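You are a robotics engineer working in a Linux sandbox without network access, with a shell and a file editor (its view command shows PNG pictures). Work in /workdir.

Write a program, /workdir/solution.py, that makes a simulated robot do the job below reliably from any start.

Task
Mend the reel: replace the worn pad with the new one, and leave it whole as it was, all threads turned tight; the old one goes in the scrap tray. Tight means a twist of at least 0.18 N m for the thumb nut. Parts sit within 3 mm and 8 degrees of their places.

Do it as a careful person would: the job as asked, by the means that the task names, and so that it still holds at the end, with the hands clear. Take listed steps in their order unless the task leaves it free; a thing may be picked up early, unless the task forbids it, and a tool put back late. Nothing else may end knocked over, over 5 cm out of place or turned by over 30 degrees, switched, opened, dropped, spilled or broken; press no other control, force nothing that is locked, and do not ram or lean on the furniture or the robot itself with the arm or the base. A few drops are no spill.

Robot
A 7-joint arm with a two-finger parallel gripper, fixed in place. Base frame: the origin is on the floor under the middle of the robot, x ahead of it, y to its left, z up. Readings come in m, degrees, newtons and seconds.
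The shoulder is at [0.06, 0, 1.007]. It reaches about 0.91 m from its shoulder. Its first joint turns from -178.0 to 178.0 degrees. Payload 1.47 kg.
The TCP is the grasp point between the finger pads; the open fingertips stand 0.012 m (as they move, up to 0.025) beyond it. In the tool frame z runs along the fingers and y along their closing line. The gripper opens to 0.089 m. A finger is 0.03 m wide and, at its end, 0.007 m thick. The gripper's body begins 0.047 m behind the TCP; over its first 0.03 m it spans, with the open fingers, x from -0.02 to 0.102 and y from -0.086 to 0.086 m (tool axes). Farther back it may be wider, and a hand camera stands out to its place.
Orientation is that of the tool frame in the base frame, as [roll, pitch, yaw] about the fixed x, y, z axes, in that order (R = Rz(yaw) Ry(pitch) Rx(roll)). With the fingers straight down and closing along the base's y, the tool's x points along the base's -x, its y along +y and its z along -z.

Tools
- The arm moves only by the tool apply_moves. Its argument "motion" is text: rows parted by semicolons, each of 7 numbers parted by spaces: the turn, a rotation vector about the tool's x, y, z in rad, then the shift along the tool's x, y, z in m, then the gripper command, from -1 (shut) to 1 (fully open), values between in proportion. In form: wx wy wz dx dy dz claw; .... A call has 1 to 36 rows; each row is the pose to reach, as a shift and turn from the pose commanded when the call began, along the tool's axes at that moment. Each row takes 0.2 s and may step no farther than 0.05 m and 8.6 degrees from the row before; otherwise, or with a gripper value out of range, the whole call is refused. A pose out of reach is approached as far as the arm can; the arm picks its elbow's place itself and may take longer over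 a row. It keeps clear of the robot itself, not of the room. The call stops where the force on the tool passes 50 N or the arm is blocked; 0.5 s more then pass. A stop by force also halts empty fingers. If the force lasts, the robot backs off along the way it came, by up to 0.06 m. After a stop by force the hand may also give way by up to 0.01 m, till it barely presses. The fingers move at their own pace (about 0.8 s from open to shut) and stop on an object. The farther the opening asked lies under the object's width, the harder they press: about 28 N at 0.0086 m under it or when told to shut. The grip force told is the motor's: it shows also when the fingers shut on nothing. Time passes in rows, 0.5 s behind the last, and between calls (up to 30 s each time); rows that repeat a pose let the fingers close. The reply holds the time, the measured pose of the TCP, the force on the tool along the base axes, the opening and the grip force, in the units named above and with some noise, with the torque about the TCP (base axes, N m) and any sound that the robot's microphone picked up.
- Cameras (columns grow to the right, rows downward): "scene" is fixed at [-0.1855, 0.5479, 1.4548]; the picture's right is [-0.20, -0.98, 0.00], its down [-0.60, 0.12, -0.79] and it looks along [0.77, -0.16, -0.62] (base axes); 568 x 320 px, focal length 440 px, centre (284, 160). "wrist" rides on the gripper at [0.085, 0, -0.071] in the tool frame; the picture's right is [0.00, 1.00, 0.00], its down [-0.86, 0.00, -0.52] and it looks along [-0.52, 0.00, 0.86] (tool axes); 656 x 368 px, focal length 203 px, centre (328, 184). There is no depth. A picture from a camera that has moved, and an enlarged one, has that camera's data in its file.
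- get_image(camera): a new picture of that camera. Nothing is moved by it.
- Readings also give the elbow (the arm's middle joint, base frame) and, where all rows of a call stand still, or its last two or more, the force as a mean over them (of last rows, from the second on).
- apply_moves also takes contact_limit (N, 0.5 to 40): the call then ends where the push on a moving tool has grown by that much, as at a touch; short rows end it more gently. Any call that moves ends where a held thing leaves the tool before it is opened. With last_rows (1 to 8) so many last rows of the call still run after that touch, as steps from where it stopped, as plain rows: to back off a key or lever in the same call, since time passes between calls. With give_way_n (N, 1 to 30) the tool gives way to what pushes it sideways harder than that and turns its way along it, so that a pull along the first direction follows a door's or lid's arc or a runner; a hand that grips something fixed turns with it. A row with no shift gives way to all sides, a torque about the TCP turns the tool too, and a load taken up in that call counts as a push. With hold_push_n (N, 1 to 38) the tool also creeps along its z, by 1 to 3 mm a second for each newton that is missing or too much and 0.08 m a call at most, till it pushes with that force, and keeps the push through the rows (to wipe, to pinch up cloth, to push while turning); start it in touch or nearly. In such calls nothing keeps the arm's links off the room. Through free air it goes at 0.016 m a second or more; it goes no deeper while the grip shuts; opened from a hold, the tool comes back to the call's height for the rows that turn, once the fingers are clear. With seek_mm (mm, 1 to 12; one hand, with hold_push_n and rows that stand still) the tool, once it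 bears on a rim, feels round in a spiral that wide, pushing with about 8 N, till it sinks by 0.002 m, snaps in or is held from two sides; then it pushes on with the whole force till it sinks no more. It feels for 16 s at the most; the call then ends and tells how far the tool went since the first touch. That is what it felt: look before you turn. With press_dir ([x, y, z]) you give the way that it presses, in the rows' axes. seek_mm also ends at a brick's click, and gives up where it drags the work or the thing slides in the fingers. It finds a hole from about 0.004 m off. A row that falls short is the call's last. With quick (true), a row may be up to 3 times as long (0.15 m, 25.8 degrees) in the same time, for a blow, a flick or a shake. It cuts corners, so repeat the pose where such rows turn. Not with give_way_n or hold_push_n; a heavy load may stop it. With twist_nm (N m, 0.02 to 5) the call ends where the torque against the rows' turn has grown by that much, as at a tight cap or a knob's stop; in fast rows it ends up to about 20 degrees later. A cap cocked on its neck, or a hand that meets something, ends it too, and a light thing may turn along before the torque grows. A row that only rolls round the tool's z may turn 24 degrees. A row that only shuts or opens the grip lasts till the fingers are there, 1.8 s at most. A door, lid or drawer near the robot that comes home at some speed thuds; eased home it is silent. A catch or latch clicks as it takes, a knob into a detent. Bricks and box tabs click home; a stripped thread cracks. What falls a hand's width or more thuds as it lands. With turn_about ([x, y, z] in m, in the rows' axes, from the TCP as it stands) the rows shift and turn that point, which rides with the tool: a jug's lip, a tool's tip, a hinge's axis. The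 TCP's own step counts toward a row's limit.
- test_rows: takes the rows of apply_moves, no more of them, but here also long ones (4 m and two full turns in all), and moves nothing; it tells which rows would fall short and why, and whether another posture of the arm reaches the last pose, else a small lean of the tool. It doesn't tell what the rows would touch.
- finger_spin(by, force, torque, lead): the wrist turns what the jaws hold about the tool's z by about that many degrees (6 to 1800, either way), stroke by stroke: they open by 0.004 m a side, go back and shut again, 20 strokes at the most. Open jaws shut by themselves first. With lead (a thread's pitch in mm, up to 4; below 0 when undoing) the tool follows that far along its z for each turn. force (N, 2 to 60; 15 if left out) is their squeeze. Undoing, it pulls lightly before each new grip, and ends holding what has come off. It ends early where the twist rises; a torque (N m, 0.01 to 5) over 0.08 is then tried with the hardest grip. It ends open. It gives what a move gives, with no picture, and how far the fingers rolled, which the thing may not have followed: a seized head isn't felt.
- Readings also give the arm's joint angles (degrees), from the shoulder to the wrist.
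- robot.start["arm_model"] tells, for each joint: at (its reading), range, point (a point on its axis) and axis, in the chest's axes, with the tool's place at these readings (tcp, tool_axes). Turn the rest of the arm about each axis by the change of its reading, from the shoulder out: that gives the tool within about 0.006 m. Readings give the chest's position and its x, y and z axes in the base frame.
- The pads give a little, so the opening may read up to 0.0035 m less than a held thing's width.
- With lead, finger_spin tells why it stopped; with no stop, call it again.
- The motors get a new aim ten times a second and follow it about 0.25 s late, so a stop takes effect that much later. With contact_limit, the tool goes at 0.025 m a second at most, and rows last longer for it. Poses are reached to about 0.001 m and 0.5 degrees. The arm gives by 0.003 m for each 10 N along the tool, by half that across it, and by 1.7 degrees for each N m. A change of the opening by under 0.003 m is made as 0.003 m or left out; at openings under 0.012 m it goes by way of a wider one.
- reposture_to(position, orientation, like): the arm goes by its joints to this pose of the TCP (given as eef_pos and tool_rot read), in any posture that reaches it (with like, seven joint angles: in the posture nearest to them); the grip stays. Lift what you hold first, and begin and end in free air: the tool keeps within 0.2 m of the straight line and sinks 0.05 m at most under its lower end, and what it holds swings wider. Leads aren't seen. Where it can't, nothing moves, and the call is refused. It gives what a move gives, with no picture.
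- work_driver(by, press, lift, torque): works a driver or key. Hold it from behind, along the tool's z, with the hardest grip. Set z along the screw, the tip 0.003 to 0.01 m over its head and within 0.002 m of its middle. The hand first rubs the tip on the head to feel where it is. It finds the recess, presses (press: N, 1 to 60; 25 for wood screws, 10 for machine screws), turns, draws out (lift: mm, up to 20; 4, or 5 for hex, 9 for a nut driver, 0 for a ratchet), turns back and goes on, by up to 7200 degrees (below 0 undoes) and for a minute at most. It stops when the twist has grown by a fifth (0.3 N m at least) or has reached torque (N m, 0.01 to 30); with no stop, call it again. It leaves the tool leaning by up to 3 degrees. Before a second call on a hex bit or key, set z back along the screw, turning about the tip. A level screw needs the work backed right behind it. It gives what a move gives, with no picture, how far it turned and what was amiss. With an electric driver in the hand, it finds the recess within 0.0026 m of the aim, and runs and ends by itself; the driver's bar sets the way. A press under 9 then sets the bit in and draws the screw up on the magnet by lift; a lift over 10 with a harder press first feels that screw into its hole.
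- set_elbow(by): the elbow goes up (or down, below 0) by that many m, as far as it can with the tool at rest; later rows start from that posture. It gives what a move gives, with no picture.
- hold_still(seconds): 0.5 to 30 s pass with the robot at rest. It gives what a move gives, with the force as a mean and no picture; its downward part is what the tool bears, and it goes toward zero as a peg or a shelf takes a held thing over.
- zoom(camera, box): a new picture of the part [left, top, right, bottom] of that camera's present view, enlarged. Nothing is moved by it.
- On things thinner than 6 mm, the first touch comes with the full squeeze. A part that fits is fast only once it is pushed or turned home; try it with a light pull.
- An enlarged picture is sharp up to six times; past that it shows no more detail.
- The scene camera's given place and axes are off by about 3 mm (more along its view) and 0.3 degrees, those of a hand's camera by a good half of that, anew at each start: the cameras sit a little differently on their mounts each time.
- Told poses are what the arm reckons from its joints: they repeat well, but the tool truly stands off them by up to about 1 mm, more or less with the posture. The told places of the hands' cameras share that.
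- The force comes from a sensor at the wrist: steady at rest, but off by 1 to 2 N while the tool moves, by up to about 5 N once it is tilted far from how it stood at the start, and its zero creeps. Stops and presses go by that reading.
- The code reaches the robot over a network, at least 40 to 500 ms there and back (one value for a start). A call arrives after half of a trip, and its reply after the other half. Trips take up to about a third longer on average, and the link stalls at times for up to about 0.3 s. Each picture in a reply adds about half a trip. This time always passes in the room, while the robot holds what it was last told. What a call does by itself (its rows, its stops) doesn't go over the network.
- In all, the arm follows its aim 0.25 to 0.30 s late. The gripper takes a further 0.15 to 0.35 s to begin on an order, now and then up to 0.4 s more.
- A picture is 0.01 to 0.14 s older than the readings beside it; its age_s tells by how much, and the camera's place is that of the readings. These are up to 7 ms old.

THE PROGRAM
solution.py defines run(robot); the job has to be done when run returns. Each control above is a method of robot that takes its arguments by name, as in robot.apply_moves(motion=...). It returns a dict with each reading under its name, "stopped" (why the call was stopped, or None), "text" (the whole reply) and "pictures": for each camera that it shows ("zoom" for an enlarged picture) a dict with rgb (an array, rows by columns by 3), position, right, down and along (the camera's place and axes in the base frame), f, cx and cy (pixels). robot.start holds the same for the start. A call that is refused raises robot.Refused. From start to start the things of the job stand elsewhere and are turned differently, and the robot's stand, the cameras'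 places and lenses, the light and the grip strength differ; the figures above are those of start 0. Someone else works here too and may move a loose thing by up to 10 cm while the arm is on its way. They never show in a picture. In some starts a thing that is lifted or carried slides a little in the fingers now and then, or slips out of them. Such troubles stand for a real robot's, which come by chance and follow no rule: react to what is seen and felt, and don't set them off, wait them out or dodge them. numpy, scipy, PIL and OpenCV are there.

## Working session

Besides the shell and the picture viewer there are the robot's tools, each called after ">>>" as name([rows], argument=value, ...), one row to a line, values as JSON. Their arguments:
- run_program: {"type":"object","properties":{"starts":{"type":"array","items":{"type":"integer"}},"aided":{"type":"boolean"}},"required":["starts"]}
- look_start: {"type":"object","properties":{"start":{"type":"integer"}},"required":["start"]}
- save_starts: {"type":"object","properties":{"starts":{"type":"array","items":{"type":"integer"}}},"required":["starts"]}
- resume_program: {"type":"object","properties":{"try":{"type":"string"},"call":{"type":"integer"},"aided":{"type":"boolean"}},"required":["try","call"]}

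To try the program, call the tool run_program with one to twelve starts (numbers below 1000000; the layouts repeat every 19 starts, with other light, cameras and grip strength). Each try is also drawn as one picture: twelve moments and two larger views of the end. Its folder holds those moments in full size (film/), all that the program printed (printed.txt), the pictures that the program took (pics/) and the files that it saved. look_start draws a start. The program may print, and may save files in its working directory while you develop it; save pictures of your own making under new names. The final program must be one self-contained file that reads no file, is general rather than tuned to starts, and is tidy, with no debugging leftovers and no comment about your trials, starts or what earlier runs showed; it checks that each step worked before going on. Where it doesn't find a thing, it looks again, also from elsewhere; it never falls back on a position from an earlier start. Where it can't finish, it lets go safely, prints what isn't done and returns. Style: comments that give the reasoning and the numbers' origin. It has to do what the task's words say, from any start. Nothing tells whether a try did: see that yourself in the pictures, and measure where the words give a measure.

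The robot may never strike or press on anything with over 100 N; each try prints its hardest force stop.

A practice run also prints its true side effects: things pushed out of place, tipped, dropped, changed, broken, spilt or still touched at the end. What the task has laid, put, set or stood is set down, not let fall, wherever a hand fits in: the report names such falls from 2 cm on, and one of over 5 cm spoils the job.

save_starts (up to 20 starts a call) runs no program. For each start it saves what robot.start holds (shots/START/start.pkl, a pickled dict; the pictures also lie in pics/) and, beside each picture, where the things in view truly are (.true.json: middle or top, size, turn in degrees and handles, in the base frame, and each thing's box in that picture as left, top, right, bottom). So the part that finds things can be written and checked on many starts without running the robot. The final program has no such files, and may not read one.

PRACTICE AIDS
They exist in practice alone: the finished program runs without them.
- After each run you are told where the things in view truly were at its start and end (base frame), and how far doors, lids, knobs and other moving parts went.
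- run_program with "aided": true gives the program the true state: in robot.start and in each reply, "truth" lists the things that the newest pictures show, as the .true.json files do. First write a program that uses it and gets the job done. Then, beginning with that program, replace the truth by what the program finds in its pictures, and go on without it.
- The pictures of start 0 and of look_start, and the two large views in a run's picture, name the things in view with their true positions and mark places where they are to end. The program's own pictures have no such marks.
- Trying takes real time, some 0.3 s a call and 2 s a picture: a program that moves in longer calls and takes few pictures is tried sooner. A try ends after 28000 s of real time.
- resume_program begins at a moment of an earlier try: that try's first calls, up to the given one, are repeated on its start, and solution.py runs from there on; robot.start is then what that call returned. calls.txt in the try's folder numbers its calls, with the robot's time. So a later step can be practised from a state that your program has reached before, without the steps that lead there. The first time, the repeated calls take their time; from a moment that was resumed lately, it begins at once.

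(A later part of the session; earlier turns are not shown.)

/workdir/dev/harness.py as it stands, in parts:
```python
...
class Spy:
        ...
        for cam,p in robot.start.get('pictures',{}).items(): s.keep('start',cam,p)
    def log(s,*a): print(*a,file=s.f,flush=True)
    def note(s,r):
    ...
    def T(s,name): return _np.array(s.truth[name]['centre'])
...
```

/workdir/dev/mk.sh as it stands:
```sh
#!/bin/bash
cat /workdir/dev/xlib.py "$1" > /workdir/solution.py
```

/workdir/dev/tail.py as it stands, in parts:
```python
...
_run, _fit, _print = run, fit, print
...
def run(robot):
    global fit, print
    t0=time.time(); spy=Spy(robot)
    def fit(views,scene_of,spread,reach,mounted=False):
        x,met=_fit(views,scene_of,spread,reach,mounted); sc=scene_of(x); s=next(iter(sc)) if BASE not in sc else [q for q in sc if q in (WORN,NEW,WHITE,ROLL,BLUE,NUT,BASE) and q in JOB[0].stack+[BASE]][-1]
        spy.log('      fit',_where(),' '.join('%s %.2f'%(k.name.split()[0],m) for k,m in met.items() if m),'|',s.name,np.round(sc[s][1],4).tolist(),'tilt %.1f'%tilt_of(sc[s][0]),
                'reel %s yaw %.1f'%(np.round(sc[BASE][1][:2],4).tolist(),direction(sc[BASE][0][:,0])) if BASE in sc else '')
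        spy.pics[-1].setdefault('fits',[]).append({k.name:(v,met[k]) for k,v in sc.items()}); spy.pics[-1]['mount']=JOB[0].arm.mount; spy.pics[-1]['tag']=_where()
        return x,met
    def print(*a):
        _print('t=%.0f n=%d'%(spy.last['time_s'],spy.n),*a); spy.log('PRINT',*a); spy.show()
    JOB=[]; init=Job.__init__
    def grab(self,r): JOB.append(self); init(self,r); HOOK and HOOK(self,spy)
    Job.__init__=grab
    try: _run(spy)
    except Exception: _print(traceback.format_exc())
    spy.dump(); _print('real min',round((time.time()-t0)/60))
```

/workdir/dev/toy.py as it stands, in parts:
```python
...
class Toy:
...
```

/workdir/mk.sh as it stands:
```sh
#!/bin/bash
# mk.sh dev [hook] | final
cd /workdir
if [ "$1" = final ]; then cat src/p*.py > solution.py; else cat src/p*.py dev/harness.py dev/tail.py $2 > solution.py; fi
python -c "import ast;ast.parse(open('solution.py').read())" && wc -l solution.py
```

```bash
cd /workdir; sed -i "s/def log(s,\*a): print(\*a,file=s.f,flush=True)/def log(s,*a): s.f.write(' '.join(map(str,a))+'\\\\n'); s.f.flush()/" dev/harness.py; grep -n "def log" dev/harness.py
python - <<'EOF'
s=open('/workdir/dev/tail.py').read()
s=s.replace("except Exception: _print(traceback.format_exc())","except Exception as e: spy.log(traceback.format_exc()); _print('EXC',repr(e)[:200],[f.name+':'+str(f.lineno) for f in traceback.extract_tb(e.__traceback__)][-4:])")
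open('/workdir/dev/tail.py','w').write(s)
EOF
cat > dev/smoke.py <<'EOF'
import sys,importlib.util; sys.path.insert(0,'/workdir/dev')
from toy import *
import builtins, toy as T
T.print=lambda *a:None
sp=importlib.util.spec_from_file_location('sol','/workdir/solution.py'); m=importlib.util.module_from_spec(sp); sys.modules['sol']=m; sp.loader.exec_module(m)
os.makedirs('/tmp/smoke',exist_ok=True); os.chdir('/tmp/smoke'); m.run(Toy(int(sys.argv[1]) if len(sys.argv)>1 else 1))
EOF
./mk.sh dev; python dev/smoke.py; grep fit /tmp/smoke/log.txt | sed -n '1,8p' | cut -c1-200
```

```text
9:    def log(s,*a): s.f.write(' '.join(map(str,a))+'\n'); s.f.flush()
1341 solution.py
t=341 n=221 Done: the reel is whole with the new pad, the nut is tight and the worn pad is in the tray.
real min 1
      fit prepare>find_reel>fit_reel reel 1.00 white 1.00 ribbon 0.67 blue 0.98 thumb 1.00 | thumb nut [0.252, 0.5563, 0.824] tilt 0.0 reel [0.252, 0.5563] yaw 24.7
      fit prepare>calibrate>fit_reel reel 1.00 white 1.00 blue 1.00 thumb 1.00 | thumb nut [0.2512, 0.5555, 0.824] tilt 0.0 reel [0.2512, 0.5555] yaw 24.8
      fit fetch>unscrew>reach_nut>check_top>see_reel>fit_reel reel 1.00 white 0.83 blue 1.00 thumb 1.00 | thumb nut [0.2512, 0.5555, 0.824] tilt 0.0 reel [0.2512, 0.5555] yaw 24.8
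      fit fetch>unscrew>reach_nut>check_top>see_reel>fit_reel reel 1.00 white 0.90 blue 1.00 thumb 1.00 | thumb nut [0.2512, 0.5555, 0.8252] tilt 0.0 reel [0.2512, 0.5555] yaw 24.8
      fit fetch>unscrew>reach_nut>check_top>see_reel>fit_reel reel 1.00 white 0.90 blue 1.00 thumb 1.00 | thumb nut [0.2512, 0.5555, 0.8263] tilt 0.0 reel [0.2512, 0.5555] yaw 24.8
      fit fetch>unscrew>reach_nut>check_top>see_reel>fit_reel reel 1.00 white 0.87 blue 0.98 thumb 1.00 | thumb nut [0.2512, 0.5555, 0.8274] tilt 0.0 reel [0.2512, 0.5555] yaw 24.8
      fit fetch>unscrew>reach_nut>check_top>see_reel>fit_reel reel 1.00 white 0.87 blue 1.00 thumb 1.00 | thumb nut [0.2512, 0.5555, 0.8284] tilt 0.0 reel [0.2512, 0.5555] yaw 24.8
      fit fetch>unscrew>reach_nut>check_top>see_reel>fit_reel reel 1.00 white 0.87 blue 1.00 thumb 1.00 | thumb nut [0.2512, 0.5555, 0.8295] tilt 0.0 reel [0.2512, 0.5555] yaw 24.8
```

```bash
cd /workdir && wc -l src/*.py solution.py && cat src/p0_head.py src/p1_vision.py
```

```text
   168 src/p0_head.py
   249 src/p1_vision.py
    91 src/p2_table.py
   161 src/p3_arm.py
   205 src/p4_bench.py
   409 src/p5_job.py
  1341 solution.py
  2624 total
"""Mend the ribbon reel: take it apart, change the pad, build it up again and tighten the nut.

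The reel is a stack on a spindle: pad, white flange, ribbon roll, blue flange, thumb nut.  Each
part is found by laying its known outline on the edges in a picture of the wrist camera.  The
same fit measures how a part sits in the fingers, so it can be centred over the spindle.
Lengths are in metres and angles in degrees, unless a name says otherwise.
"""
import itertools
from dataclasses import dataclass

import cv2
import numpy as np
from scipy.spatial.transform import Rotation

UP = np.array([0.0, 0.0, 1.0])
LEVEL = np.eye(3)
SHOULDER = np.array([0.06, 0.0, 1.007])
REACH = 0.712         # from the shoulder to the wrist, 0.01 short of where the elbow locks straight
HAND = 0.246          # from the wrist to the TCP
MAX_GAP = 0.089

# Heights above the floor, from the sizes of the table and of the kit.
TABLE = 0.740
PLATE = 0.754         # top of the reel's base plate
TRAY_FLOOR = 0.744
SPINDLE_TOP = 0.838
THREAD_START = 0.8315  # underside of the nut where the thread lets go of it
PITCH = 0.00125       # the thread is M8

HOVER = 0.885         # TCP of the empty hand: the fingertips pass 0.02 over the reel
OVERLOOK = 1.06       # TCP for a view of the whole table, with the fingertips above the leaflet
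CARRY_HIGH = 0.852    # underside of a part: clears the spindle even if the part slides by 0.01
CARRY_LOW = 0.787     # the same over the tray and the parked parts, so that a fall stays short

SIDE = 157.5          # the last joint lets the hand turn this far either way from its bearing
STROKE = 2 * SIDE     # which is a whole number of the nut's eight flats
LEAD = PITCH * STROKE / 360
TIGHT = 0.33          # N m; 0.18 is asked, the reading wavers by 0.05, the reel spins from 0.45


@dataclass(frozen=True)
class Shape:
    """A thing's measures, counted from the middle of its underside."""
    name: str
    half: tuple            # (radius,) of a round thing, (half length, half width) of a square one
    band: tuple            # the heights between which it is that wide
    bevel: float           # radius with which the edges of that band are rounded
    height: float
    colour: tuple          # hue, its tolerance, least and most saturation, with the table as white
    bore: tuple = ()       # radius and height of the edge that shows of its hole
    hub: float = 0.0       # radius above the band
    seat: float = TABLE    # height of its underside in the whole reel
    opening: float = 0.0   # gap of the fingers on the way to it
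    spare: float = 0.0     # height of the fingertips over its underside when it is held

    @property
    def radius(self):
        return float(np.linalg.norm(self.half))

    @property
    def width(self):
        """Where the fingers take it: flanges by the hub, the rest by the rim."""
        return 2 * (self.hub or self.radius)

    @property
    def drop(self):
        """From the TCP to its underside when it is held."""
        return fingertip(self.width) + self.spare


NUT = Shape('thumb nut', (0.01505,), (0.003, 0.0135), 0.0004, 0.015, (40, 14, 0.45, 1.1),
            bore=(0.00425, 0.0131), seat=0.824, opening=0.042, spare=0.002)
BLUE = Shape('blue flange', (0.0421,), (0, 0.003), 0.0006, 0.016, (216, 12, 0.18, 0.8),
             bore=(0.0043, 0.0148), hub=0.015, seat=0.808, opening=0.046, spare=0.006)
ROLL = Shape('ribbon roll', (0.028,), (0, 0.0247), 0.0009, 0.025, (331, 16, 0.25, 0.9),
             bore=(0.0145, 0.0242), seat=0.783, opening=0.070, spare=0.004)
WHITE = Shape('white flange', (0.0421,), (0, 0.003), 0.0006, 0.022, (0, 180, -1, 0.3),
              bore=(0.0043, 0.0209), hub=0.012, seat=0.779, opening=0.040, spare=0.006)
WORN = Shape('worn pad', (0.0239,), (0, 0.009), 0.0009, 0.009, (20, 40, 0.0, 0.6),
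             bore=(0.0044, 0.008), seat=0.770, opening=0.062, spare=0.0015)
NEW = Shape('new pad', (0.024,), (0, 0.009), 0.0009, 0.009, (33, 12, 0.24, 0.75),
            bore=(0.0044, 0.008), seat=0.770, opening=0.062, spare=0.0015)
BASE = Shape('reel', (0.0748, 0.0598), (0.001, 0.0145), 0.004, 0.030, (193, 12, 0.22, 1.1), hub=0.018)
SPINDLE = Shape('spindle', (0.004,), (0.030, 0.098), 0.0025, 0.098, (0, 180, -1, 1.1))
TRAY = Shape('scrap tray', (0.059, 0.049), (0, 0.020), 0.002, 0.020, (3, 12, 0.42, 1.1))


class Trouble(Exception):
    """A step did not work."""


class Slipped(Trouble):
    """The part is no longer in the fingers."""


# ---------------------------------------------------------------------------------- geometry
# A pose is (axes, middle of the underside).  A scene is a dict from shape to pose.

def at(place, z):
    return np.array([place[0], place[1], z], float)


def unit(angle):
    return np.array([np.cos(np.radians(angle)), np.sin(np.radians(angle)), 0.0])


def direction(vector):
    return float(np.degrees(np.arctan2(vector[1], vector[0])))


def bearing(place):
    return direction(at(place, 0) - SHOULDER)


def apart(a, b):
    """Distance on the table, for single places or arrays of them."""
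    return np.linalg.norm(np.asarray(a)[..., :2] - np.asarray(b)[..., :2], axis=-1)


def wrap(angle):
    return (angle + 180) % 360 - 180


def turn_by(rotvec):
    return cv2.Rodrigues(np.asarray(rotvec, float))[0]


def tilt_of(axes):
    return float(np.degrees(np.arccos(np.clip(axes[2, 2], -1, 1))))


def fingertip(gap):
    """How far the fingertips stand beyond the TCP: they swing on links 0.055 long."""
    return np.sqrt(0.055 ** 2 - (gap / 2 - 0.0089) ** 2) - 0.030


def circle(count):
    angles = np.linspace(0, 2 * np.pi, count, endpoint=False)
    return np.c_[np.cos(angles), np.sin(angles), np.zeros(count)]


def grid(middle, span, step):
    """A square array of places on a level; rows run along y, columns along x."""
    steps = np.arange(-round(span / step), round(span / step) + 1) * step
    return np.stack(np.broadcast_arrays(middle[0] + steps, middle[1] + steps[:, None], middle[2]), -1)


def sag(shape, axes):
    """How far the lowest point of a tilted thing lies under the middle of its underside."""
    return shape.radius * np.hypot(*axes[:2, 2]) + shape.height * max(0.0, -axes[2, 2])


def covers(shape, pose, points, margin):
    """Which points lie over or under a thing, or within margin of it."""
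    axes, origin = pose
    if len(shape.half) == 1:
        return apart(points, origin + axes[:, 2] * shape.band[1] / 2) < shape.radius + margin
    return (abs((points - origin) @ axes[:, :2]) < np.add(shape.half, margin)).all(-1)


def tilts(angles, count, sweep=360):
    """Attitudes that are tilted by these angles toward count directions."""
    return [turn_by(np.radians(angle) * unit(sweep * i / count)) for angle in angles for i in range(count)]


YAWS = [turn_by(UP * np.radians(yaw)) for yaw in range(0, 180, 6)]


# ---------------------------------------------------------------------------------- pictures

def white_of(picture):
    """The colour cast of a camera: most bright, pale pixels are the grey table or paper."""
    pixels = np.asarray(picture['rgb'], np.float32).reshape(-1, 3)
    high, low = pixels.max(1), pixels.min(1)
    pale = (high - low < 0.3 * high) & (high >= np.percentile(high, 60)) & (high < 250)
    return np.median(pixels[pale], 0) if pale.sum() > 200 else np.full(3, 200, np.float32)


def sample(image, pixels, outside=None):
    """The image's values at a (rows, columns, 2) array of pixel places."""
    pixels = (pixels - 0.5).astype(np.float32)
    mode = cv2.BORDER_REPLICATE if outside is None else cv2.BORDER_CONSTANT
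    return cv2.remap(image, pixels[..., 0], pixels[..., 1], cv2.INTER_LINEAR,
                     borderMode=mode, borderValue=(outside or 0,) * 3)


def contrast(change, colour):
    """A change of colour relative to the colour.  Hue counts threefold, mere shade once."""
    size = np.linalg.norm(colour + 6, axis=-1, keepdims=True)
    change = change / size
    shade = (change * (colour + 6) / size).sum(-1)
    return np.sqrt(shade ** 2 + 9 * np.maximum((change ** 2).sum(-1) - shade ** 2, 0))


class View:
    """A picture with its camera.  hand is (TCP, tool axes, gap) if the camera rides on the hand."""

    def __init__(self, picture, white, hand=None, mount=(0,) * 6):
        self.rgb = np.asarray(picture['rgb'], np.float32)
        self.white, self.hand = white, hand
        self.f, self.centre = picture['f'], np.array([picture['cx'], picture['cy']])
        self.told = (np.array(picture['position'], float),
                     np.array([picture['right'], picture['down'], picture['along']], float).T)
        self.maps = {}
        self.remount(mount)

    def remount(self, mount):
        """Correct the camera's told pose by a shift and a turn (rad) in tool axes."""
        self.eye, self.axes = self.told
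        if self.hand:
            tool = self.hand[1]
            self.eye, self.axes = self.eye + tool @ mount[:3], turn_by(tool @ mount[3:6]) @ self.axes

    def depth(self, points):
        return np.maximum((points - self.eye) @ self.axes[:, 2], 1e-3)

    def pixel(self, points):
        return self.centre + self.f * ((points - self.eye) @ self.axes[:, :2]) / self.depth(points)[..., None]

    def shows(self, points):
        """Which points lie in the picture and not behind the fingers or the palm."""
        pixels = self.pixel(points)
        shown = ((pixels > 4) & (pixels < np.array(self.rgb.shape[1::-1]) - 4)).all(-1)
        if self.hand:
            tcp, tool, gap = self.hand
            points, eye = (points - tcp) @ tool, (self.eye - tcp) @ tool
            for x in (-0.012, 0, 0.012):      # where the line of sight passes the fingers' edges and middle
                share = np.clip((x - points[..., 0]) / (eye[0] - points[..., 0] + 1e-9), 0, 1)
                hit = points + share[..., None] * (eye - points)
                back = fingertip(gap) + 0.0015 - hit[..., 2]
                out = abs(hit[..., 1]) - gap / 2 + 0.0012
                finger = (back > 0) & (out > 0) & (out < 0.011 + np.maximum(0, back - 0.012))
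                shown &= ~((abs(hit[..., 0]) < 0.0135) & (finger | (hit[..., 2] < -0.045)))
        return shown

    def blurred(self, sigma):
        sigma = round(sigma, 1)
        if sigma not in self.maps:
            self.maps[sigma] = cv2.GaussianBlur(self.rgb, (0, 0), sigma)
        return self.maps[sigma]

    def likeness(self, shape):
        """For each pixel, from 0 to 1, how well it has the thing's colour."""
        if shape not in self.maps:
            balanced = (self.blurred(0.8) / self.white).astype(np.float32)
            hue, saturation, value = cv2.split(cv2.cvtColor(balanced, cv2.COLOR_RGB2HSV))
            middle, tolerance, least, most = shape.colour
            margins = [1 + (tolerance - abs(wrap(hue - middle))) / 8,
                       (saturation - least) / 0.08, (most - saturation) / 0.08]
            if shape in (WHITE, WORN):        # these two are told from the rest by their brightness
                margins.append((value - 0.35 if shape is WHITE else 0.65 - value) / 0.1)
            self.maps[shape] = np.clip(np.min(margins, 0), 0, 1).astype(np.float32)
        return self.maps[shape]


# ---------------------------------------------------------------------------------- outlines

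def silhouette(shape, eye):
    """Points and outward normals where lines of sight graze the band, in the thing's own axes."""
    (low, high), bevel = shape.band, shape.bevel
    if len(shape.half) == 1:
        out = circle(int(np.clip(shape.radius / 0.0003, 20, 72)))
        rim = shape.radius * out
    else:                                     # four straight sides, without the rounded corners
        half = at(shape.half, 0)
        out = np.repeat(circle(4).round(), 20, 0)
        along = np.cross(UP, out) * np.tile(np.linspace(-1, 1, 20), 4)[:, None]
        rim = out * half + along * (half - 0.012)
    sight = eye - rim - UP * (low + high) / 2
    normals = abs(sight[:, 2:]) * out - np.sign(sight[:, 2:]) * (sight * out).sum(1)[:, None] * UP
    normals /= np.linalg.norm(normals, axis=1, keepdims=True) + 1e-12
    points = rim + bevel * (normals - out) + UP * np.where(normals[:, 2:] > 0, high - bevel, low + bevel)
    if len(shape.half) == 1 and np.hypot(*eye[:2]) > 1.2 * shape.radius:
        heights = np.arange(low + 0.002, high - 0.001, 0.002)[:, None]      # the two sides of its wall
        aside = np.degrees(np.arccos(shape.radius / np.hypot(*eye[:2])))
        for side in (unit(direction(eye) + aside), unit(direction(eye) - aside)):
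            points = np.r_[points, shape.radius * side + heights * UP]
            normals = np.r_[normals, side + 0 * heights]
    return points, normals


def hidden(points, eye, radius, low, high):
    """Which points an upright cylinder about the origin hides from the eye."""
    if not radius:
        return np.zeros(len(points), bool)
    sight = eye - points
    rise = np.where(abs(sight[:, 2:]) < 1e-9, 1e-9, sight[:, 2:])
    first, last = np.clip(np.sort(([low, high] - points[:, 2:]) / rise, 1), 0, 1).T
    nearest = -(points * sight)[:, :2].sum(1) / ((sight[:, :2] ** 2).sum(1) + 1e-12)
    nearest = points + np.clip(nearest, first, last)[:, None] * sight
    return (last > first) & (np.hypot(*nearest[:, :2].T) < radius + 0.001)


def outline(view, shape, scene, bore=True):
    """The edge points (own axes) that no thing of the scene hides, and their normals in the picture."""
    axes, origin = scene[shape]
    eye = (view.eye - origin) @ axes
    points, normals = silhouette(shape, eye)
    clear = ~hidden(points, eye, shape.hub, shape.band[1], shape.height)
    if bore and shape.bore and eye[2] > 0.04:
        out = circle(24)
        edge = shape.bore[0] * out + shape.bore[1] * UP
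        across = np.cross(np.cross(UP, out), eye - edge)
        points, normals, clear = np.r_[points, edge], np.r_[normals, across], np.r_[clear, [True] * 24]
    for other, (other_axes, other_origin) in scene.items():
        if other is not shape:
            there = (points @ axes.T + origin - other_origin) @ other_axes
            from_there = (view.eye - other_origin) @ other_axes
            if len(other.half) == 1:
                clear &= ~hidden(there, from_there, other.radius, *other.band)
            clear &= ~hidden(there, from_there, other.hub, other.band[1], other.height + 0.0005)
    normals = normals[clear] @ axes.T @ view.axes[:, :2]
    return points[clear], normals / (np.linalg.norm(normals, axis=1, keepdims=True) + 1e-12)


def find_edges(view, points, normals, reach):
    """The clearest edge within reach across each outline point: its pixel, its weight, its noise."""
    scale = view.f / np.median(view.depth(points))
    sigma, width = max(0.8, 0.00022 * scale), max(reach * scale, 1.5)
    steps = np.linspace(-width, width, 2 * int(np.ceil(2 * width / sigma)) + 3)
    pixels, image = view.pixel(points), view.blurred(sigma)
    line = pixels[:, None] + steps[:, None] * normals[:, None]
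    outer, inner = sample(image, line + sigma * normals[:, None]), sample(image, line - sigma * normals[:, None])
    edge = contrast(outer - inner, (outer + inner).mean(1, keepdims=True) / 2)
    left, mid, right = edge[:, :-2], edge[:, 1:-1], edge[:, 2:]
    peak = (mid >= left) & (mid >= right)
    best = np.arange(len(points)), (np.sqrt(mid) * peak * (1 - 0.5 * (steps[1:-1] / width) ** 2)).argmax(1)
    left, mid, right = left[best], mid[best], right[best]
    between = np.clip(0.5 * (right - left) / (2 * mid - left - right + 1e-9), -1, 1)     # top of the parabola
    offset = steps[1:-1][best[1]] + between * (steps[1] - steps[0])
    weight = np.clip(mid / 0.12, 0, 1) * peak[best] * (mid > 0.02)
    return pixels + offset[:, None] * normals, weight, max(0.00018, 0.3 / scale)


def fit(views, scene_of, spread, reach, mounted=False):
    """Move a scene till its outlines lie on the edges in the views.

    scene_of(x) builds the scene from numbers that are expected within spread of zero.  With
    mounted, the first six of them correct the camera.  Returns x and, for each thing, the
    share of its outline that was met by an edge.
    """
    spread = np.asarray(spread, float)
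    x = np.zeros(len(spread))

    def place(x):
        for view in views if mounted else ():
            view.remount(x)
        return scene_of(x)

    def misses(x):
        scene, result = place(x), []
        for view, shape, points, normals, pixels, _, noise in found:
            points = points @ scene[shape][0].T + scene[shape][1]
            miss = ((view.pixel(points) - pixels) * normals).sum(1) * view.depth(points) / view.f
            result.append(miss / max(noise, reach / 4))
        return result

    for reach in np.geomspace(reach, 0.0007, int(2.5 + 2.5 * np.log(reach / 0.0007))):
        scene, found = place(x), []
        for view, shape in itertools.product(views, scene):
            points, normals = outline(view, shape, scene)
            there = points @ scene[shape][0].T + scene[shape][1]
            shown = view.shows(there)
            if shown.sum() > 5:
                found.append((view, shape, points[shown], normals[shown],
                              *find_edges(view, there[shown], normals[shown], reach)))
        if not found:
            return x, dict.fromkeys(scene, 0.0)
        # Neighbouring points err alike, so ten of them count as one measurement against the spread.
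        weight = 0.1 * np.concatenate([entry[5] for entry in found])
        for _ in range(3):                    # Gauss-Newton, with stray edges weighted down
            miss = np.concatenate(misses(x))
            slope = np.array([np.concatenate(misses(x + 1e-3 * d)) - miss for d in np.diag(spread)]) / 1e-3
            weighted = slope * weight / (1 + miss ** 2)
            x = x - spread * np.linalg.solve(weighted @ slope.T + np.eye(len(x)), weighted @ miss + x / spread)
    met = {shape: [] for shape in scene}
    for entry, miss in zip(found, misses(x)):
        met[entry[1]].extend((abs(miss) < 3) & (entry[5] > 0.25))
    return x, {shape: sum(hits) / max(len(hits), 30) for shape, hits in met.items()}


def search(view, shape, middle, span, turns=(LEVEL,), count=4):
    """The likeliest poses of a thing that rests at middle's height within span of it, best first.

    Each place is scored by the share of the outline that has the thing's colour just inside
    and a clear edge.  The outline changes slowly with the place, so a tile shares one.
    """
    likeness, image, found = view.likeness(shape), view.blurred(0.8), []
    for tile in grid(middle, span, 0.06).reshape(-1, 3):
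        near = grid(tile + UP * shape.band[1], 0.03 + shape.radius / 2, 0.005)
        if (apart(tile, SHOULDER) > REACH + 0.1
                or (sample(likeness, view.pixel(near), 0) * view.shows(near)).sum() < 6):
            continue
        inset = max(0.002, 1.6 * view.depth(tile) / view.f)
        shifts = grid((0, 0, 0), 0.03, inset * 1.25).reshape(-1, 3)
        inset *= view.f / view.depth(tile)
        for axes in turns:
            origin = tile + UP * sag(shape, axes)
            points, normals = outline(view, shape, {shape: (axes, origin)}, bore=False)
            points, normals = points[::3] @ axes.T + origin + shifts[:, None], normals[::3] * inset
            pixels, shown = view.pixel(points), view.shows(points)
            inside, outside = sample(image, pixels - normals), sample(image, pixels + normals)
            edge = np.clip(contrast(outside - inside, (outside + inside) / 2) / 0.15, 0, 1)
            proof = edge * sample(likeness, pixels - normals) * shown
            if shape is WHITE:                # it has the table's colour, but is brighter
                proof *= inside.sum(-1) > outside.sum(-1)
            elif shape is not WORN:           # a clear colour has to end at the outline
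                proof *= 1 - 0.7 * sample(likeness, pixels + normals)
            score = proof.sum(1) / np.maximum(shown.sum(1), 0.7 * shown.shape[1])
            found.append((score.max(), (axes, origin + shifts[score.argmax()])))
    best = []
    for score, pose in sorted(found, key=lambda entry: -entry[0]):
        if score > 0.3 and all(apart(pose[1], other[1]) > 0.02 for _, other in best):
            best.append((score, pose))
    return best[:count]
```

```bash
cd /workdir && cat src/p2_table.py src/p3_arm.py
```

```text
# ---------------------------------------------------------------------------------- the table

class Table:
    """A map of the table round the reel: where it is bare, and where something tall may stand."""
    CELL, SPAN = 0.003, 0.54

    def __init__(self, reel):
        self.places = grid(at(reel, TABLE), self.SPAN, self.CELL)
        self.beside_reel = abs(apart(self.places, reel) - 0.15) < 0.05
        self.bare = np.zeros(self.places.shape[:2], bool)       # in any picture so far
        self.harmless = apart(self.places, reel) < 0.125        # the things of the job, and the floor
        self.colour = None

    def add(self, view):
        """Bare table is the smooth, evenly coloured stretch that reaches up to the reel."""
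        image = np.log(view.blurred(1.0) + 8)     # in logarithms a shadow changes all channels alike
        slope = np.hypot(cv2.Sobel(image, -1, 1, 0), cv2.Sobel(image, -1, 0, 1)).max(-1) / 8
        pixels = view.pixel(self.places)
        smooth = view.shows(self.places) & (sample(slope, pixels) < 0.03)
        colour = sample(image, pixels)
        if self.colour is None:
            if (smooth & self.beside_reel).sum() < 100:
                return
            self.colour = np.median(colour[smooth & self.beside_reel], 0)
        change = colour - self.colour
        shade = change.mean(-1)
        plain = smooth & (np.linalg.norm(change - shade[..., None], axis=-1) < 0.16) & (shade > -0.9)
        count, labels = cv2.connectedComponents(cv2.erode(plain.astype(np.uint8), None), connectivity=4)
        votes = np.bincount(labels[self.beside_reel | self.bare], minlength=count)
        if count > 1 and votes[1:].max() > 0:
            self.bare |= labels == votes[1:].argmax() + 1
        # Between the robot and the nearest bare place in each direction there is only floor.
        offset = self.places - SHOULDER
        ray = np.degrees(np.arctan2(offset[..., 1], offset[..., 0])).astype(int)
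        radius, nearest = apart(self.places, SHOULDER), np.full(361, np.inf)
        np.minimum.at(nearest, ray[self.bare], radius[self.bare])
        self.harmless |= (radius < nearest[ray]) & (nearest[ray] < 0.6)

    def note(self, shape, pose):
        self.harmless |= covers(shape, pose, self.places, 0.03)

    def block(self, place, radius):
        self.bare &= apart(self.places, place) > radius

    def lookup(self, layer, points):
        cells = np.round((points - self.places[0, 0])[..., :2] / self.CELL).astype(int)
        column, row = np.moveaxis(np.clip(cells, 0, len(layer) - 1), -1, 0)
        return layer[row, column]

    def cluttered(self, points):
        return ~self.lookup(self.bare | self.harmless, points)

    def surrounds(self, shape, place):
        """True things lie on the table; the parts drawn on the leaflet have paper round them."""
        return self.cluttered(place + circle(24) * (shape.radius + 0.025)).mean() < 0.6

    def room(self, layer):
        """For every third cell, the distance to the nearest cell outside the layer."""
        distance = cv2.distanceTransform(np.pad(layer, 1).astype(np.uint8), cv2.DIST_L2, 5)
        return self.CELL * distance[1:-1:3, 1:-1:3].ravel()

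    def spots(self, parts, scene):
        """A place to park each part: near the reel, with room for the fingers and the hand."""
        bare = self.bare.copy()
        for shape, pose in scene.items():
            bare &= ~covers(shape, pose, self.places, 0.022 if shape in (NEW, NUT, ROLL) else 0.004)
        places, room = self.places[::3, ::3].reshape(-1, 3), self.room(bare)
        from_reel, radius = apart(places, scene[BASE][1]), apart(places, SHOULDER)
        # The palm reaches 0.1 to the side, and the arm is best not stretched.
        cost = (from_reel + 4 * np.maximum(0, 0.1 - self.room(self.bare | self.harmless))
                + 2 * np.maximum(0, radius - 0.61) + 2 * np.maximum(0, 0.07 - self.room(self.bare)))
        allowed = (from_reel > 0.14) & (radius > 0.28) & (radius < 0.665)
        need = {part: max(part.radius, part.opening / 2 + 0.010) for part in parts}
        plans = []
        for order in itertools.permutations(parts):
            plan = {}
            for part in order:
                free = allowed & (room > need[part] + 0.006)
                for other, index in plan.items():
                    distance = max(need[part] + other.radius, need[other] + part.radius) + 0.018
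                    free &= apart(places, places[index]) > distance
                if free.any():
                    plan[part] = np.where(free, cost, np.inf).argmin()
            if len(plan) == len(parts):
                plans.append(plan)
        if not plans:
            raise Trouble('there is no bare place for the ' + ' and the '.join(part.name for part in parts))
        best = min(plans, key=lambda plan: cost[list(plan.values())].sum())
        return {part: places[index] for part, index in best.items()}


# ---------------------------------------------------------------------------------- the arm

def hand_axes(heading, lean=0.0):
    """Fingers down, the camera's side toward heading; a lean above zero raises that side."""
    return Rotation.from_euler('yxz', [lean, 180, heading], degrees=True).as_matrix()


def overreach(tcp, axes):
    return np.linalg.norm(tcp - HAND * axes[:, 2] - SHOULDER) - REACH


def within_reach(tcp):
    """The place, drawn toward the robot as far as a hand that points down needs it."""
    radius = np.sqrt(REACH ** 2 - (tcp[2] + HAND - SHOULDER[2]) ** 2)
    return tcp - unit(bearing(tcp)) * max(0.0, apart(tcp, SHOULDER) - radius)


class Arm:
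    """Moves in the base frame, and takes pictures with the wrist camera."""

    def __init__(self, robot):
        self.robot, self.reply = robot, robot.start
        self.aim, self.aim_axes = self.tcp, self.axes       # the commanded pose, which rows start from
        self.opening = self.gap
        self.part = None                                    # what the fingers hold
        self.white = white_of(robot.start['pictures']['wrist'])
        self.mount = np.zeros(6)
        self.lens = self.view(robot.start['pictures']['wrist'])

    @property
    def tcp(self):
        return np.array(self.reply['eef_pos'], float)

    @property
    def axes(self):
        return Rotation.from_euler('xyz', self.reply['tool_rot'], degrees=True).as_matrix()

    @property
    def gap(self):
        return self.reply['finger_gap']

    @property
    def heading(self):
        """Counted on from the bearing, so that turning between two headings avoids the joint's stop."""
        return bearing(self.aim) + wrap(direction(self.aim_axes[:, 1]) + 90 - bearing(self.aim))

    @property
    def lean(self):
        return float(np.degrees(np.arctan2(self.aim_axes[2, 0], -self.aim_axes[2, 2])))

    def view(self, picture):
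        return View(picture, self.white, (self.tcp, self.axes, self.gap), self.mount)

    def look(self, points=None):
        """A new picture; enlarged round the given points, if any."""
        if points is None:
            return self.view(self.robot.get_image(camera='wrist')['pictures']['wrist'])
        tcp, axes, _ = self.lens.hand
        pixels = self.lens.pixel((points - self.tcp) @ self.axes @ axes.T + tcp)
        size = np.array(self.lens.rgb.shape[1::-1])
        low, high = np.clip(pixels.min(0), 0, size), np.clip(pixels.max(0), 0, size)
        half = size / 2 * np.clip(((high - low) / size).max(), 1 / 6, 1)
        middle = np.clip((low + high) / 2, half, size - half)
        box = [int(round(v)) for v in (*(middle - half), *(middle + half))]
        return self.view(self.robot.zoom(camera='wrist', box=box)['pictures']['zoom'])

    def send(self, rows, gap=None, **options):
        """Run rows of (turn, shift) in tool axes.  Returns whether they ran to their end."""
        if gap is not None:
            self.opening = gap
        claw = np.clip(2 * self.opening / MAX_GAP - 1, -1, 1)
        motion = '; '.join(' '.join('%.5f' % value for value in (*row, claw)) for row in rows)
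        goal, axes = self.aim + self.aim_axes @ rows[-1][3:], self.aim_axes @ turn_by(rows[-1][:3])
        self.reply = self.robot.apply_moves(motion=motion, **options)
        stop, short = self.reply['stopped'] or '', 'out of reach' in self.reply['text']
        if "row's line" in stop and not np.any(rows[-1][:3]):       # a touch leaves the aim on its line
            way = (goal - self.aim) / np.linalg.norm(goal - self.aim)
            self.aim = self.aim + way * ((self.tcp - self.aim) @ way)
        elif stop or short:
            self.aim, self.aim_axes = self.tcp, self.axes
        elif 'hold_push_n' in options:
            self.aim, self.aim_axes = self.tcp if 'seek_mm' in options else at(goal, self.tcp[2]), axes
        elif np.linalg.norm(self.reply['contact_force']) > 2.5:     # a load holds the arm off its aim
            self.aim, self.aim_axes = goal, axes
        else:                                 # let the readings keep this reckoning from drifting
            self.aim = goal + 0.3 * (self.tcp - goal)
            self.aim_axes = axes @ turn_by(0.3 * Rotation.from_matrix(axes.T @ self.axes).as_rotvec())
        if self.part and (self.gap < 0.7 * self.part.width or 'left the tool' in stop):
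            part, self.part = self.part, None
            raise Slipped('the %s slipped out of the fingers' % part.name)
        return not (stop or short)

    def move(self, *places, heading=None, lean=0.0, step=0.04, **options):
        """Go through free air along straight lines, turning the wrist evenly on the way."""
        path = np.array([self.aim, *places])
        along = np.r_[0, np.cumsum(np.linalg.norm(np.diff(path, axis=0), axis=1) + 1e-6)]
        first = np.array([self.heading - bearing(path[0]), self.lean])
        last = np.array([(self.heading if heading is None else heading) - bearing(path[-1]), lean])

        def poses(start, end, count):
            lengths = np.linspace(start, end, count + 1)
            places = np.array([np.interp(lengths, along, values) for values in path.T]).T
            angles = first + lengths[:, None] / along[-1] * (last - first)
            return np.c_[places, angles + [(bearing(place), 0) for place in places]]

        way = []
        for start, end in zip(along, along[1:]):        # a row may turn 8.6 degrees
            fastest = np.linalg.norm(np.diff(poses(start, end, 10)[:, 3:], axis=0), axis=1).max() * 10
            way.extend(poses(start, end, int(max((end - start) / step, fastest / 7.5)) + 1)[1:])
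        for batch in np.array_split(way, len(way) // 23 + 1):       # a call stays under half a turn
            rows = [[*Rotation.from_matrix(self.aim_axes.T @ hand_axes(*pose[3:])).as_rotvec(),
                     *((pose[:3] - self.aim) @ self.aim_axes)] for pose in batch]
            if not self.send(rows, **options):
                if self.reply['stopped']:
                    raise Trouble('the hand met something on its way')
                return self.reposture(path[-1], hand_axes(*way[-1][3:]))

    def reposture(self, place, axes):
        """Where rows fall short, another posture of the arm may reach the pose."""
        if np.linalg.norm(place - self.tcp) < 0.004 and tilt_of(axes.T @ self.axes) < 2:
            return
        try:
            self.reply = self.robot.reposture_to(
                position=at(place, max(place[2], self.tcp[2], HOVER + 0.02)).tolist(),
                orientation=Rotation.from_matrix(axes).as_euler('xyz', degrees=True).tolist(),
                like=self.reply['joint angles'][:3] + [60] + self.reply['joint angles'][4:])
            self.aim, self.aim_axes = self.tcp, self.axes
        except self.robot.Refused:
            pass
        raise Trouble('the arm fell short of a place')

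    def rise(self, height=HOVER, **options):
        if self.aim[2] < height - 0.002:
            self.move(within_reach(at(self.aim, height)), lean=self.lean, **options)

    def feel(self, place, force):
        """Go slowly toward a place.  Returns whether the tool met that force on the way."""
        shift = (place - self.aim) @ self.aim_axes
        count = int(np.clip(np.ceil(np.linalg.norm(shift) / 0.004), 2, 36))
        return not self.send([[0, 0, 0, *(shift * i / count)] for i in range(1, count + 1)], contact_limit=force)

    def grip(self, gap):
        self.send([[0.0] * 6], gap=gap)

    def release(self, gap):
        self.part = None
        self.grip(gap)

    def turn(self, angle, sink=0.0, gap=None, step=22.6, **options):
        """Roll about the tool's axis (above zero screws in), after setting the fingers if asked."""
        count = int(abs(angle) / step) + 1
        rows = [[0, 0, np.radians(angle) * i / count, 0, 0, sink * i / count]
                for i in range(gap is None, count + 1)]
        return self.send(rows, gap=gap, **options)

    def wiggle(self, radius):
        """From a touch, circle outward with a light push (1 mm is 3 N), so that a bore finds its peg."""
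        rows = [[0, 0, 0, *(radius * min(1, i / 16) * unit(45 * i))[:2], 0.001] for i in range(1, 25)]
        self.send(rows + [[0, 0, 0, 0, 0, 0.001]])
```

```bash
cd /workdir && cat src/p4_bench.py
```

```text
# ---------------------------------------------------------------------------------- seeing

FLIP = np.diag([1.0, -1.0, -1.0])     # a held part's axes in the tool's: its top looks at the palm
FOUND = 0.6                           # share of an outline that has to lie on edges; true things give 0.8


def cage(shape, pose, margin):
    """Points round a thing, to aim an enlarged picture at."""
    ring = circle(12) * (shape.radius + margin)
    return np.r_[ring - UP * margin, ring + UP * (shape.band[1] + margin)] @ pose[0].T + pose[1]


class Bench:
    """What is known of the things, and the ways to look at them."""

    def __init__(self, robot):
        self.arm = Arm(robot)
        self.stack = [WORN, WHITE, ROLL, BLUE, NUT]     # what is on the spindle, from below
        self.nut_level = NUT.seat                       # where the nut is expected on its thread
        self.poses = {}                                 # of all things but the held one
        self.hold = None                                # pose of the held part in the tool's frame
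        self.table = None

    @property
    def reel(self):
        return self.poses[BASE][1]

    @property
    def held(self):
        """The held part's pose."""
        return self.arm.axes @ self.hold[0], self.arm.tcp + self.arm.axes @ self.hold[1]

    @property
    def underside(self):
        return self.held[1][2] - sag(self.arm.part, self.held[0])

    def others(self, shapes):
        """The rest of the things, which may hide these."""
        scene = {shape: pose for shape, pose in self.poses.items() if shape not in shapes}
        return {**scene, self.arm.part: self.held} if self.arm.part else scene

    def fit_reel(self, views, pose, reach, top=0.0003, mounted=False):
        """Measure the base and the stack on it; top is how far the top part's height is in doubt."""
        heights = [self.nut_level if part is NUT else part.seat for part in self.stack]
        # The parts have 0.3 mm of play on the spindle, the roll has 1 mm on the hub.
        play = [0.001 if part is ROLL else 0.0003 for part in self.stack for _ in 'xy']
        spread = [0.002] * 3 + [0.004] * 3 if mounted else []       # the camera's stated errors
        rest = {self.arm.part: self.held} if self.arm.part else {}

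        def scene_of(x):
            x = x[len(spread):]
            base = turn_by(UP * x[2]) @ pose[0], pose[1] + at(x, 0)
            scene = {BASE: base, SPINDLE: base}
            for i, part in enumerate(self.stack):
                lift = x[3] if part is self.stack[-1] else 0
                scene[part] = LEVEL, base[1] + at(x[4 + 2 * i:], heights[i] + lift - TABLE)
            return {**scene, **rest}

        x, met = fit(views, scene_of, spread + [0.004, 0.004, 0.06, top] + play, reach, mounted)
        if met[BASE] >= FOUND:
            self.poses.update({shape: pose for shape, pose in scene_of(x).items() if shape not in rest})
            if mounted:
                self.arm.mount = x[:6]
        return met

    def see_reel(self, top=0.0003):
        """Measure the reel anew; it is loose, so it is searched for if it isn't where it was."""
        points = np.r_[cage(BASE, self.poses[BASE], -0.02), [at(self.reel, SPINDLE_TOP + 0.02)]]
        met = self.fit_reel([self.arm.look(points)], self.poses[BASE], 0.004, top)
        if met[BASE] >= FOUND:
            return met
        for higher in (False, True):
            view = self.overlook(self.reel) if higher else self.arm.look()
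            for _, pose in search(view, BASE, self.reel, 0.12, YAWS):
                if self.fit_reel([view], pose, 0.008)[BASE] >= FOUND:
                    raise Trouble('the reel has been moved')
        raise Trouble('the reel is not to be seen')

    def see_held(self):
        """Measure how the part sits in the fingers.  Returns whether it was seen there."""
        arm, part, (axes, origin) = self.arm, self.arm.part, self.hold
        view, tcp, tool = arm.look(cage(part, self.held, 0.008)), arm.tcp, arm.axes
        results = []
        # The fingers fix it along their closing line; it may slide along them, and swing between them.
        slides = (0, 0), (0, 0.003), (0.002, 0), (-0.002, 0), (0, 0.006), (0, 0.009), (0, -0.003)
        for swing, slide in itertools.product((0, 0.12, -0.12, 0.25, -0.25), slides):
            def hold_of(x, swing=swing, start=origin + [slide[0], 0, slide[1]]):
                return turn_by([x[3], x[4] + swing, 0]) @ axes, start + x[:3]

            x, met = fit([view], lambda x: {part: (tool @ hold_of(x)[0], tcp + tool @ hold_of(x)[1])},
                         [0.002, 0.001, 0.002, 0.01, 0.03], 0.003)
            results.append((met[part], hold_of(x)))
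            if met[part] > 0.82:
                break
        share, hold = max(results, key=lambda result: result[0])
        if share >= FOUND:
            self.hold = hold
        return share >= FOUND

    def recognise(self, view, shape, guesses, least=FOUND):
        """The poses at which a thing's outline fits, from (score, pose) guesses; best first."""
        found, rest = [], self.others([shape])
        for score, (axes, origin) in guesses:
            near = {other: pose for other, pose in rest.items() if apart(pose[1], origin) < 0.07}
            firm = axes[2, 2] > 0.9999                  # a level thing rests at a known height
            loose = [0.0003, 0.003, 0.003] if firm else [0.006, 0.12, 0.12]

            def pose_of(x):
                return turn_by([x[4], x[5], x[2]]) @ axes, origin + x[[0, 1, 3]]

            x, met = fit([view], lambda x: {shape: pose_of(x), **near}, [0.004, 0.004, 0.05] + loose,
                         max(0.003 if firm else 0.006, 3 * view.depth(origin) / view.f))
            if met[shape] >= least and score >= 0.45:
                pose = pose_of(x * [1, 1, 1, 0, 0, 0]) if firm else pose_of(x)
                found.append((met[shape] + score, pose))
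        return [pose for _, pose in sorted(found, key=lambda entry: -entry[0])]

    def candidates(self, view, shape, middle, span, least=FOUND):
        """Where a thing may be in a view: lying flat, or else as a fall may have left it."""
        def on_table(guesses):
            return [guess for guess in guesses if self.table.surrounds(shape, guess[1][1])]

        flat = search(view, shape, at(middle, TABLE), span, YAWS if shape is TRAY else [LEVEL])
        yield from self.recognise(view, shape, on_table(flat), max(least, 0.7))
        if shape is TRAY:
            return
        attitudes = [LEVEL] + tilts((12, 24, 36), 8) + ([] if shape.hub else tilts((90,), 12, 180))
        guesses = search(view, shape, at(middle, TABLE), span, attitudes)
        tops = [part.seat + part.band[1] for part in self.stack[-1:]]
        for height in (PLATE, shape.seat, 0.820, THREAD_START, *tops):   # 0.820: the spindle has a ledge
            guesses += search(view, shape, at(self.reel, height), 0.06, attitudes[:9], count=1)
        guesses = [(score, (tilts((1,), 1)[0] @ axes, origin)) for score, (axes, origin) in on_table(guesses)]
        yield from self.recognise(view, shape, guesses, least)

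    def overlook(self, place):
        """A view from high up, with the camera on the robot's side of the place, looking outward."""
        arm = self.arm
        arm.rise(0.93 if arm.part else HOVER)
        arm.move(within_reach(at(place, OVERLOOK) - 0.14 * unit(bearing(place))), heading=bearing(place) + 155)
        view = arm.look()
        if self.table:
            self.table.add(view)
        return view

    def hunt(self, shape, middle):
        """Candidates for a thing's pose from one overlook after another."""
        aside = unit(bearing(self.reel) + 90)
        for place in (middle, self.reel - 0.15 * aside, self.reel + 0.15 * aside, self.reel - 0.32 * aside):
            view = self.overlook(place)
            yield from itertools.islice(self.candidates(view, shape, place, 0.42, 0.45), 3)

    def find_reel(self):
        """The fixed camera suggests where to look first; then the wrist camera sweeps round."""
        arm, picture = self.arm, self.arm.robot.start['pictures']['scene']
        places = [place for place, _ in self.reels_in(View(picture, white_of(picture)))]
        front = bearing(arm.tcp)
        places += [SHOULDER + 0.5 * unit(front + turn) for turn in (0, 40, 80, 40, 0, -40, -80)]
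        for place in places:
            picture = self.overlook(place)
            arm.white = picture.white = white_of({'rgb': picture.rgb})
            for place, axes in self.reels_in(picture):
                met = self.fit_reel([picture], (axes, place), 0.008)
                if met[BASE] >= FOUND:
                    return
        raise Trouble('the reel was not found')

    @staticmethod
    def reels_in(view):
        """Blue discs with a teal plate under them, as (place, plate's axes); best first."""
        found = []
        for disc, (_, place) in search(view, BLUE, at(SHOULDER, BLUE.seat), 0.78):
            for plate, (axes, middle) in search(view, BASE, at(place, TABLE), 0, YAWS, count=1):
                found.append((disc + plate - 10 * apart(place, middle), at(place, TABLE), axes))
        return [entry[1:] for entry in sorted(found, key=lambda entry: -entry[0])]

    def survey(self):
        """Map the table from two sides, since the fingers hide some of it; find the pad and the tray."""
        self.table = Table(self.reel)
        aside = 0.08 * unit(bearing(self.reel) + 90)
        views = [self.overlook(self.reel - aside), self.overlook(self.reel + aside)]
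        for shape in (NEW, TRAY):
            guesses = [(score, pose, view) for view in views for score, pose in
                       search(view, shape, self.reel, 0.48, YAWS if shape is TRAY else [LEVEL])
                       if score > 0.55 and self.table.surrounds(shape, pose[1])]
            guesses = [pose for _, pose, _ in sorted(guesses, key=lambda guess: -guess[0])]
            pose = next(itertools.chain(guesses, self.hunt(shape, self.reel)), None)
            if pose is None:
                raise Trouble('the %s was not found' % shape.name)
            self.poses[shape] = pose
            self.table.note(shape, pose)

    def calibrate(self):
        """See the reel from four headings: it stays put, so what seems to move is the camera's error."""
        arm = self.arm
        arm.move(within_reach(at(self.reel, 0.95)), at(self.reel, 0.90), heading=bearing(self.reel) + SIDE)
        points = np.r_[cage(BLUE, self.poses[BLUE], 0.012), cage(NUT, self.poses[NUT], 0.005)]
        views = [arm.look(points)]
        for _ in range(3):
            arm.turn(2 * SIDE / 3)
            views.append(arm.look(points))
        met = self.fit_reel(views, self.poses[BASE], 0.006, mounted=True)
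        if min(met[BASE], met[BLUE]) < FOUND:
            raise Trouble('the views of the reel do not agree')
```

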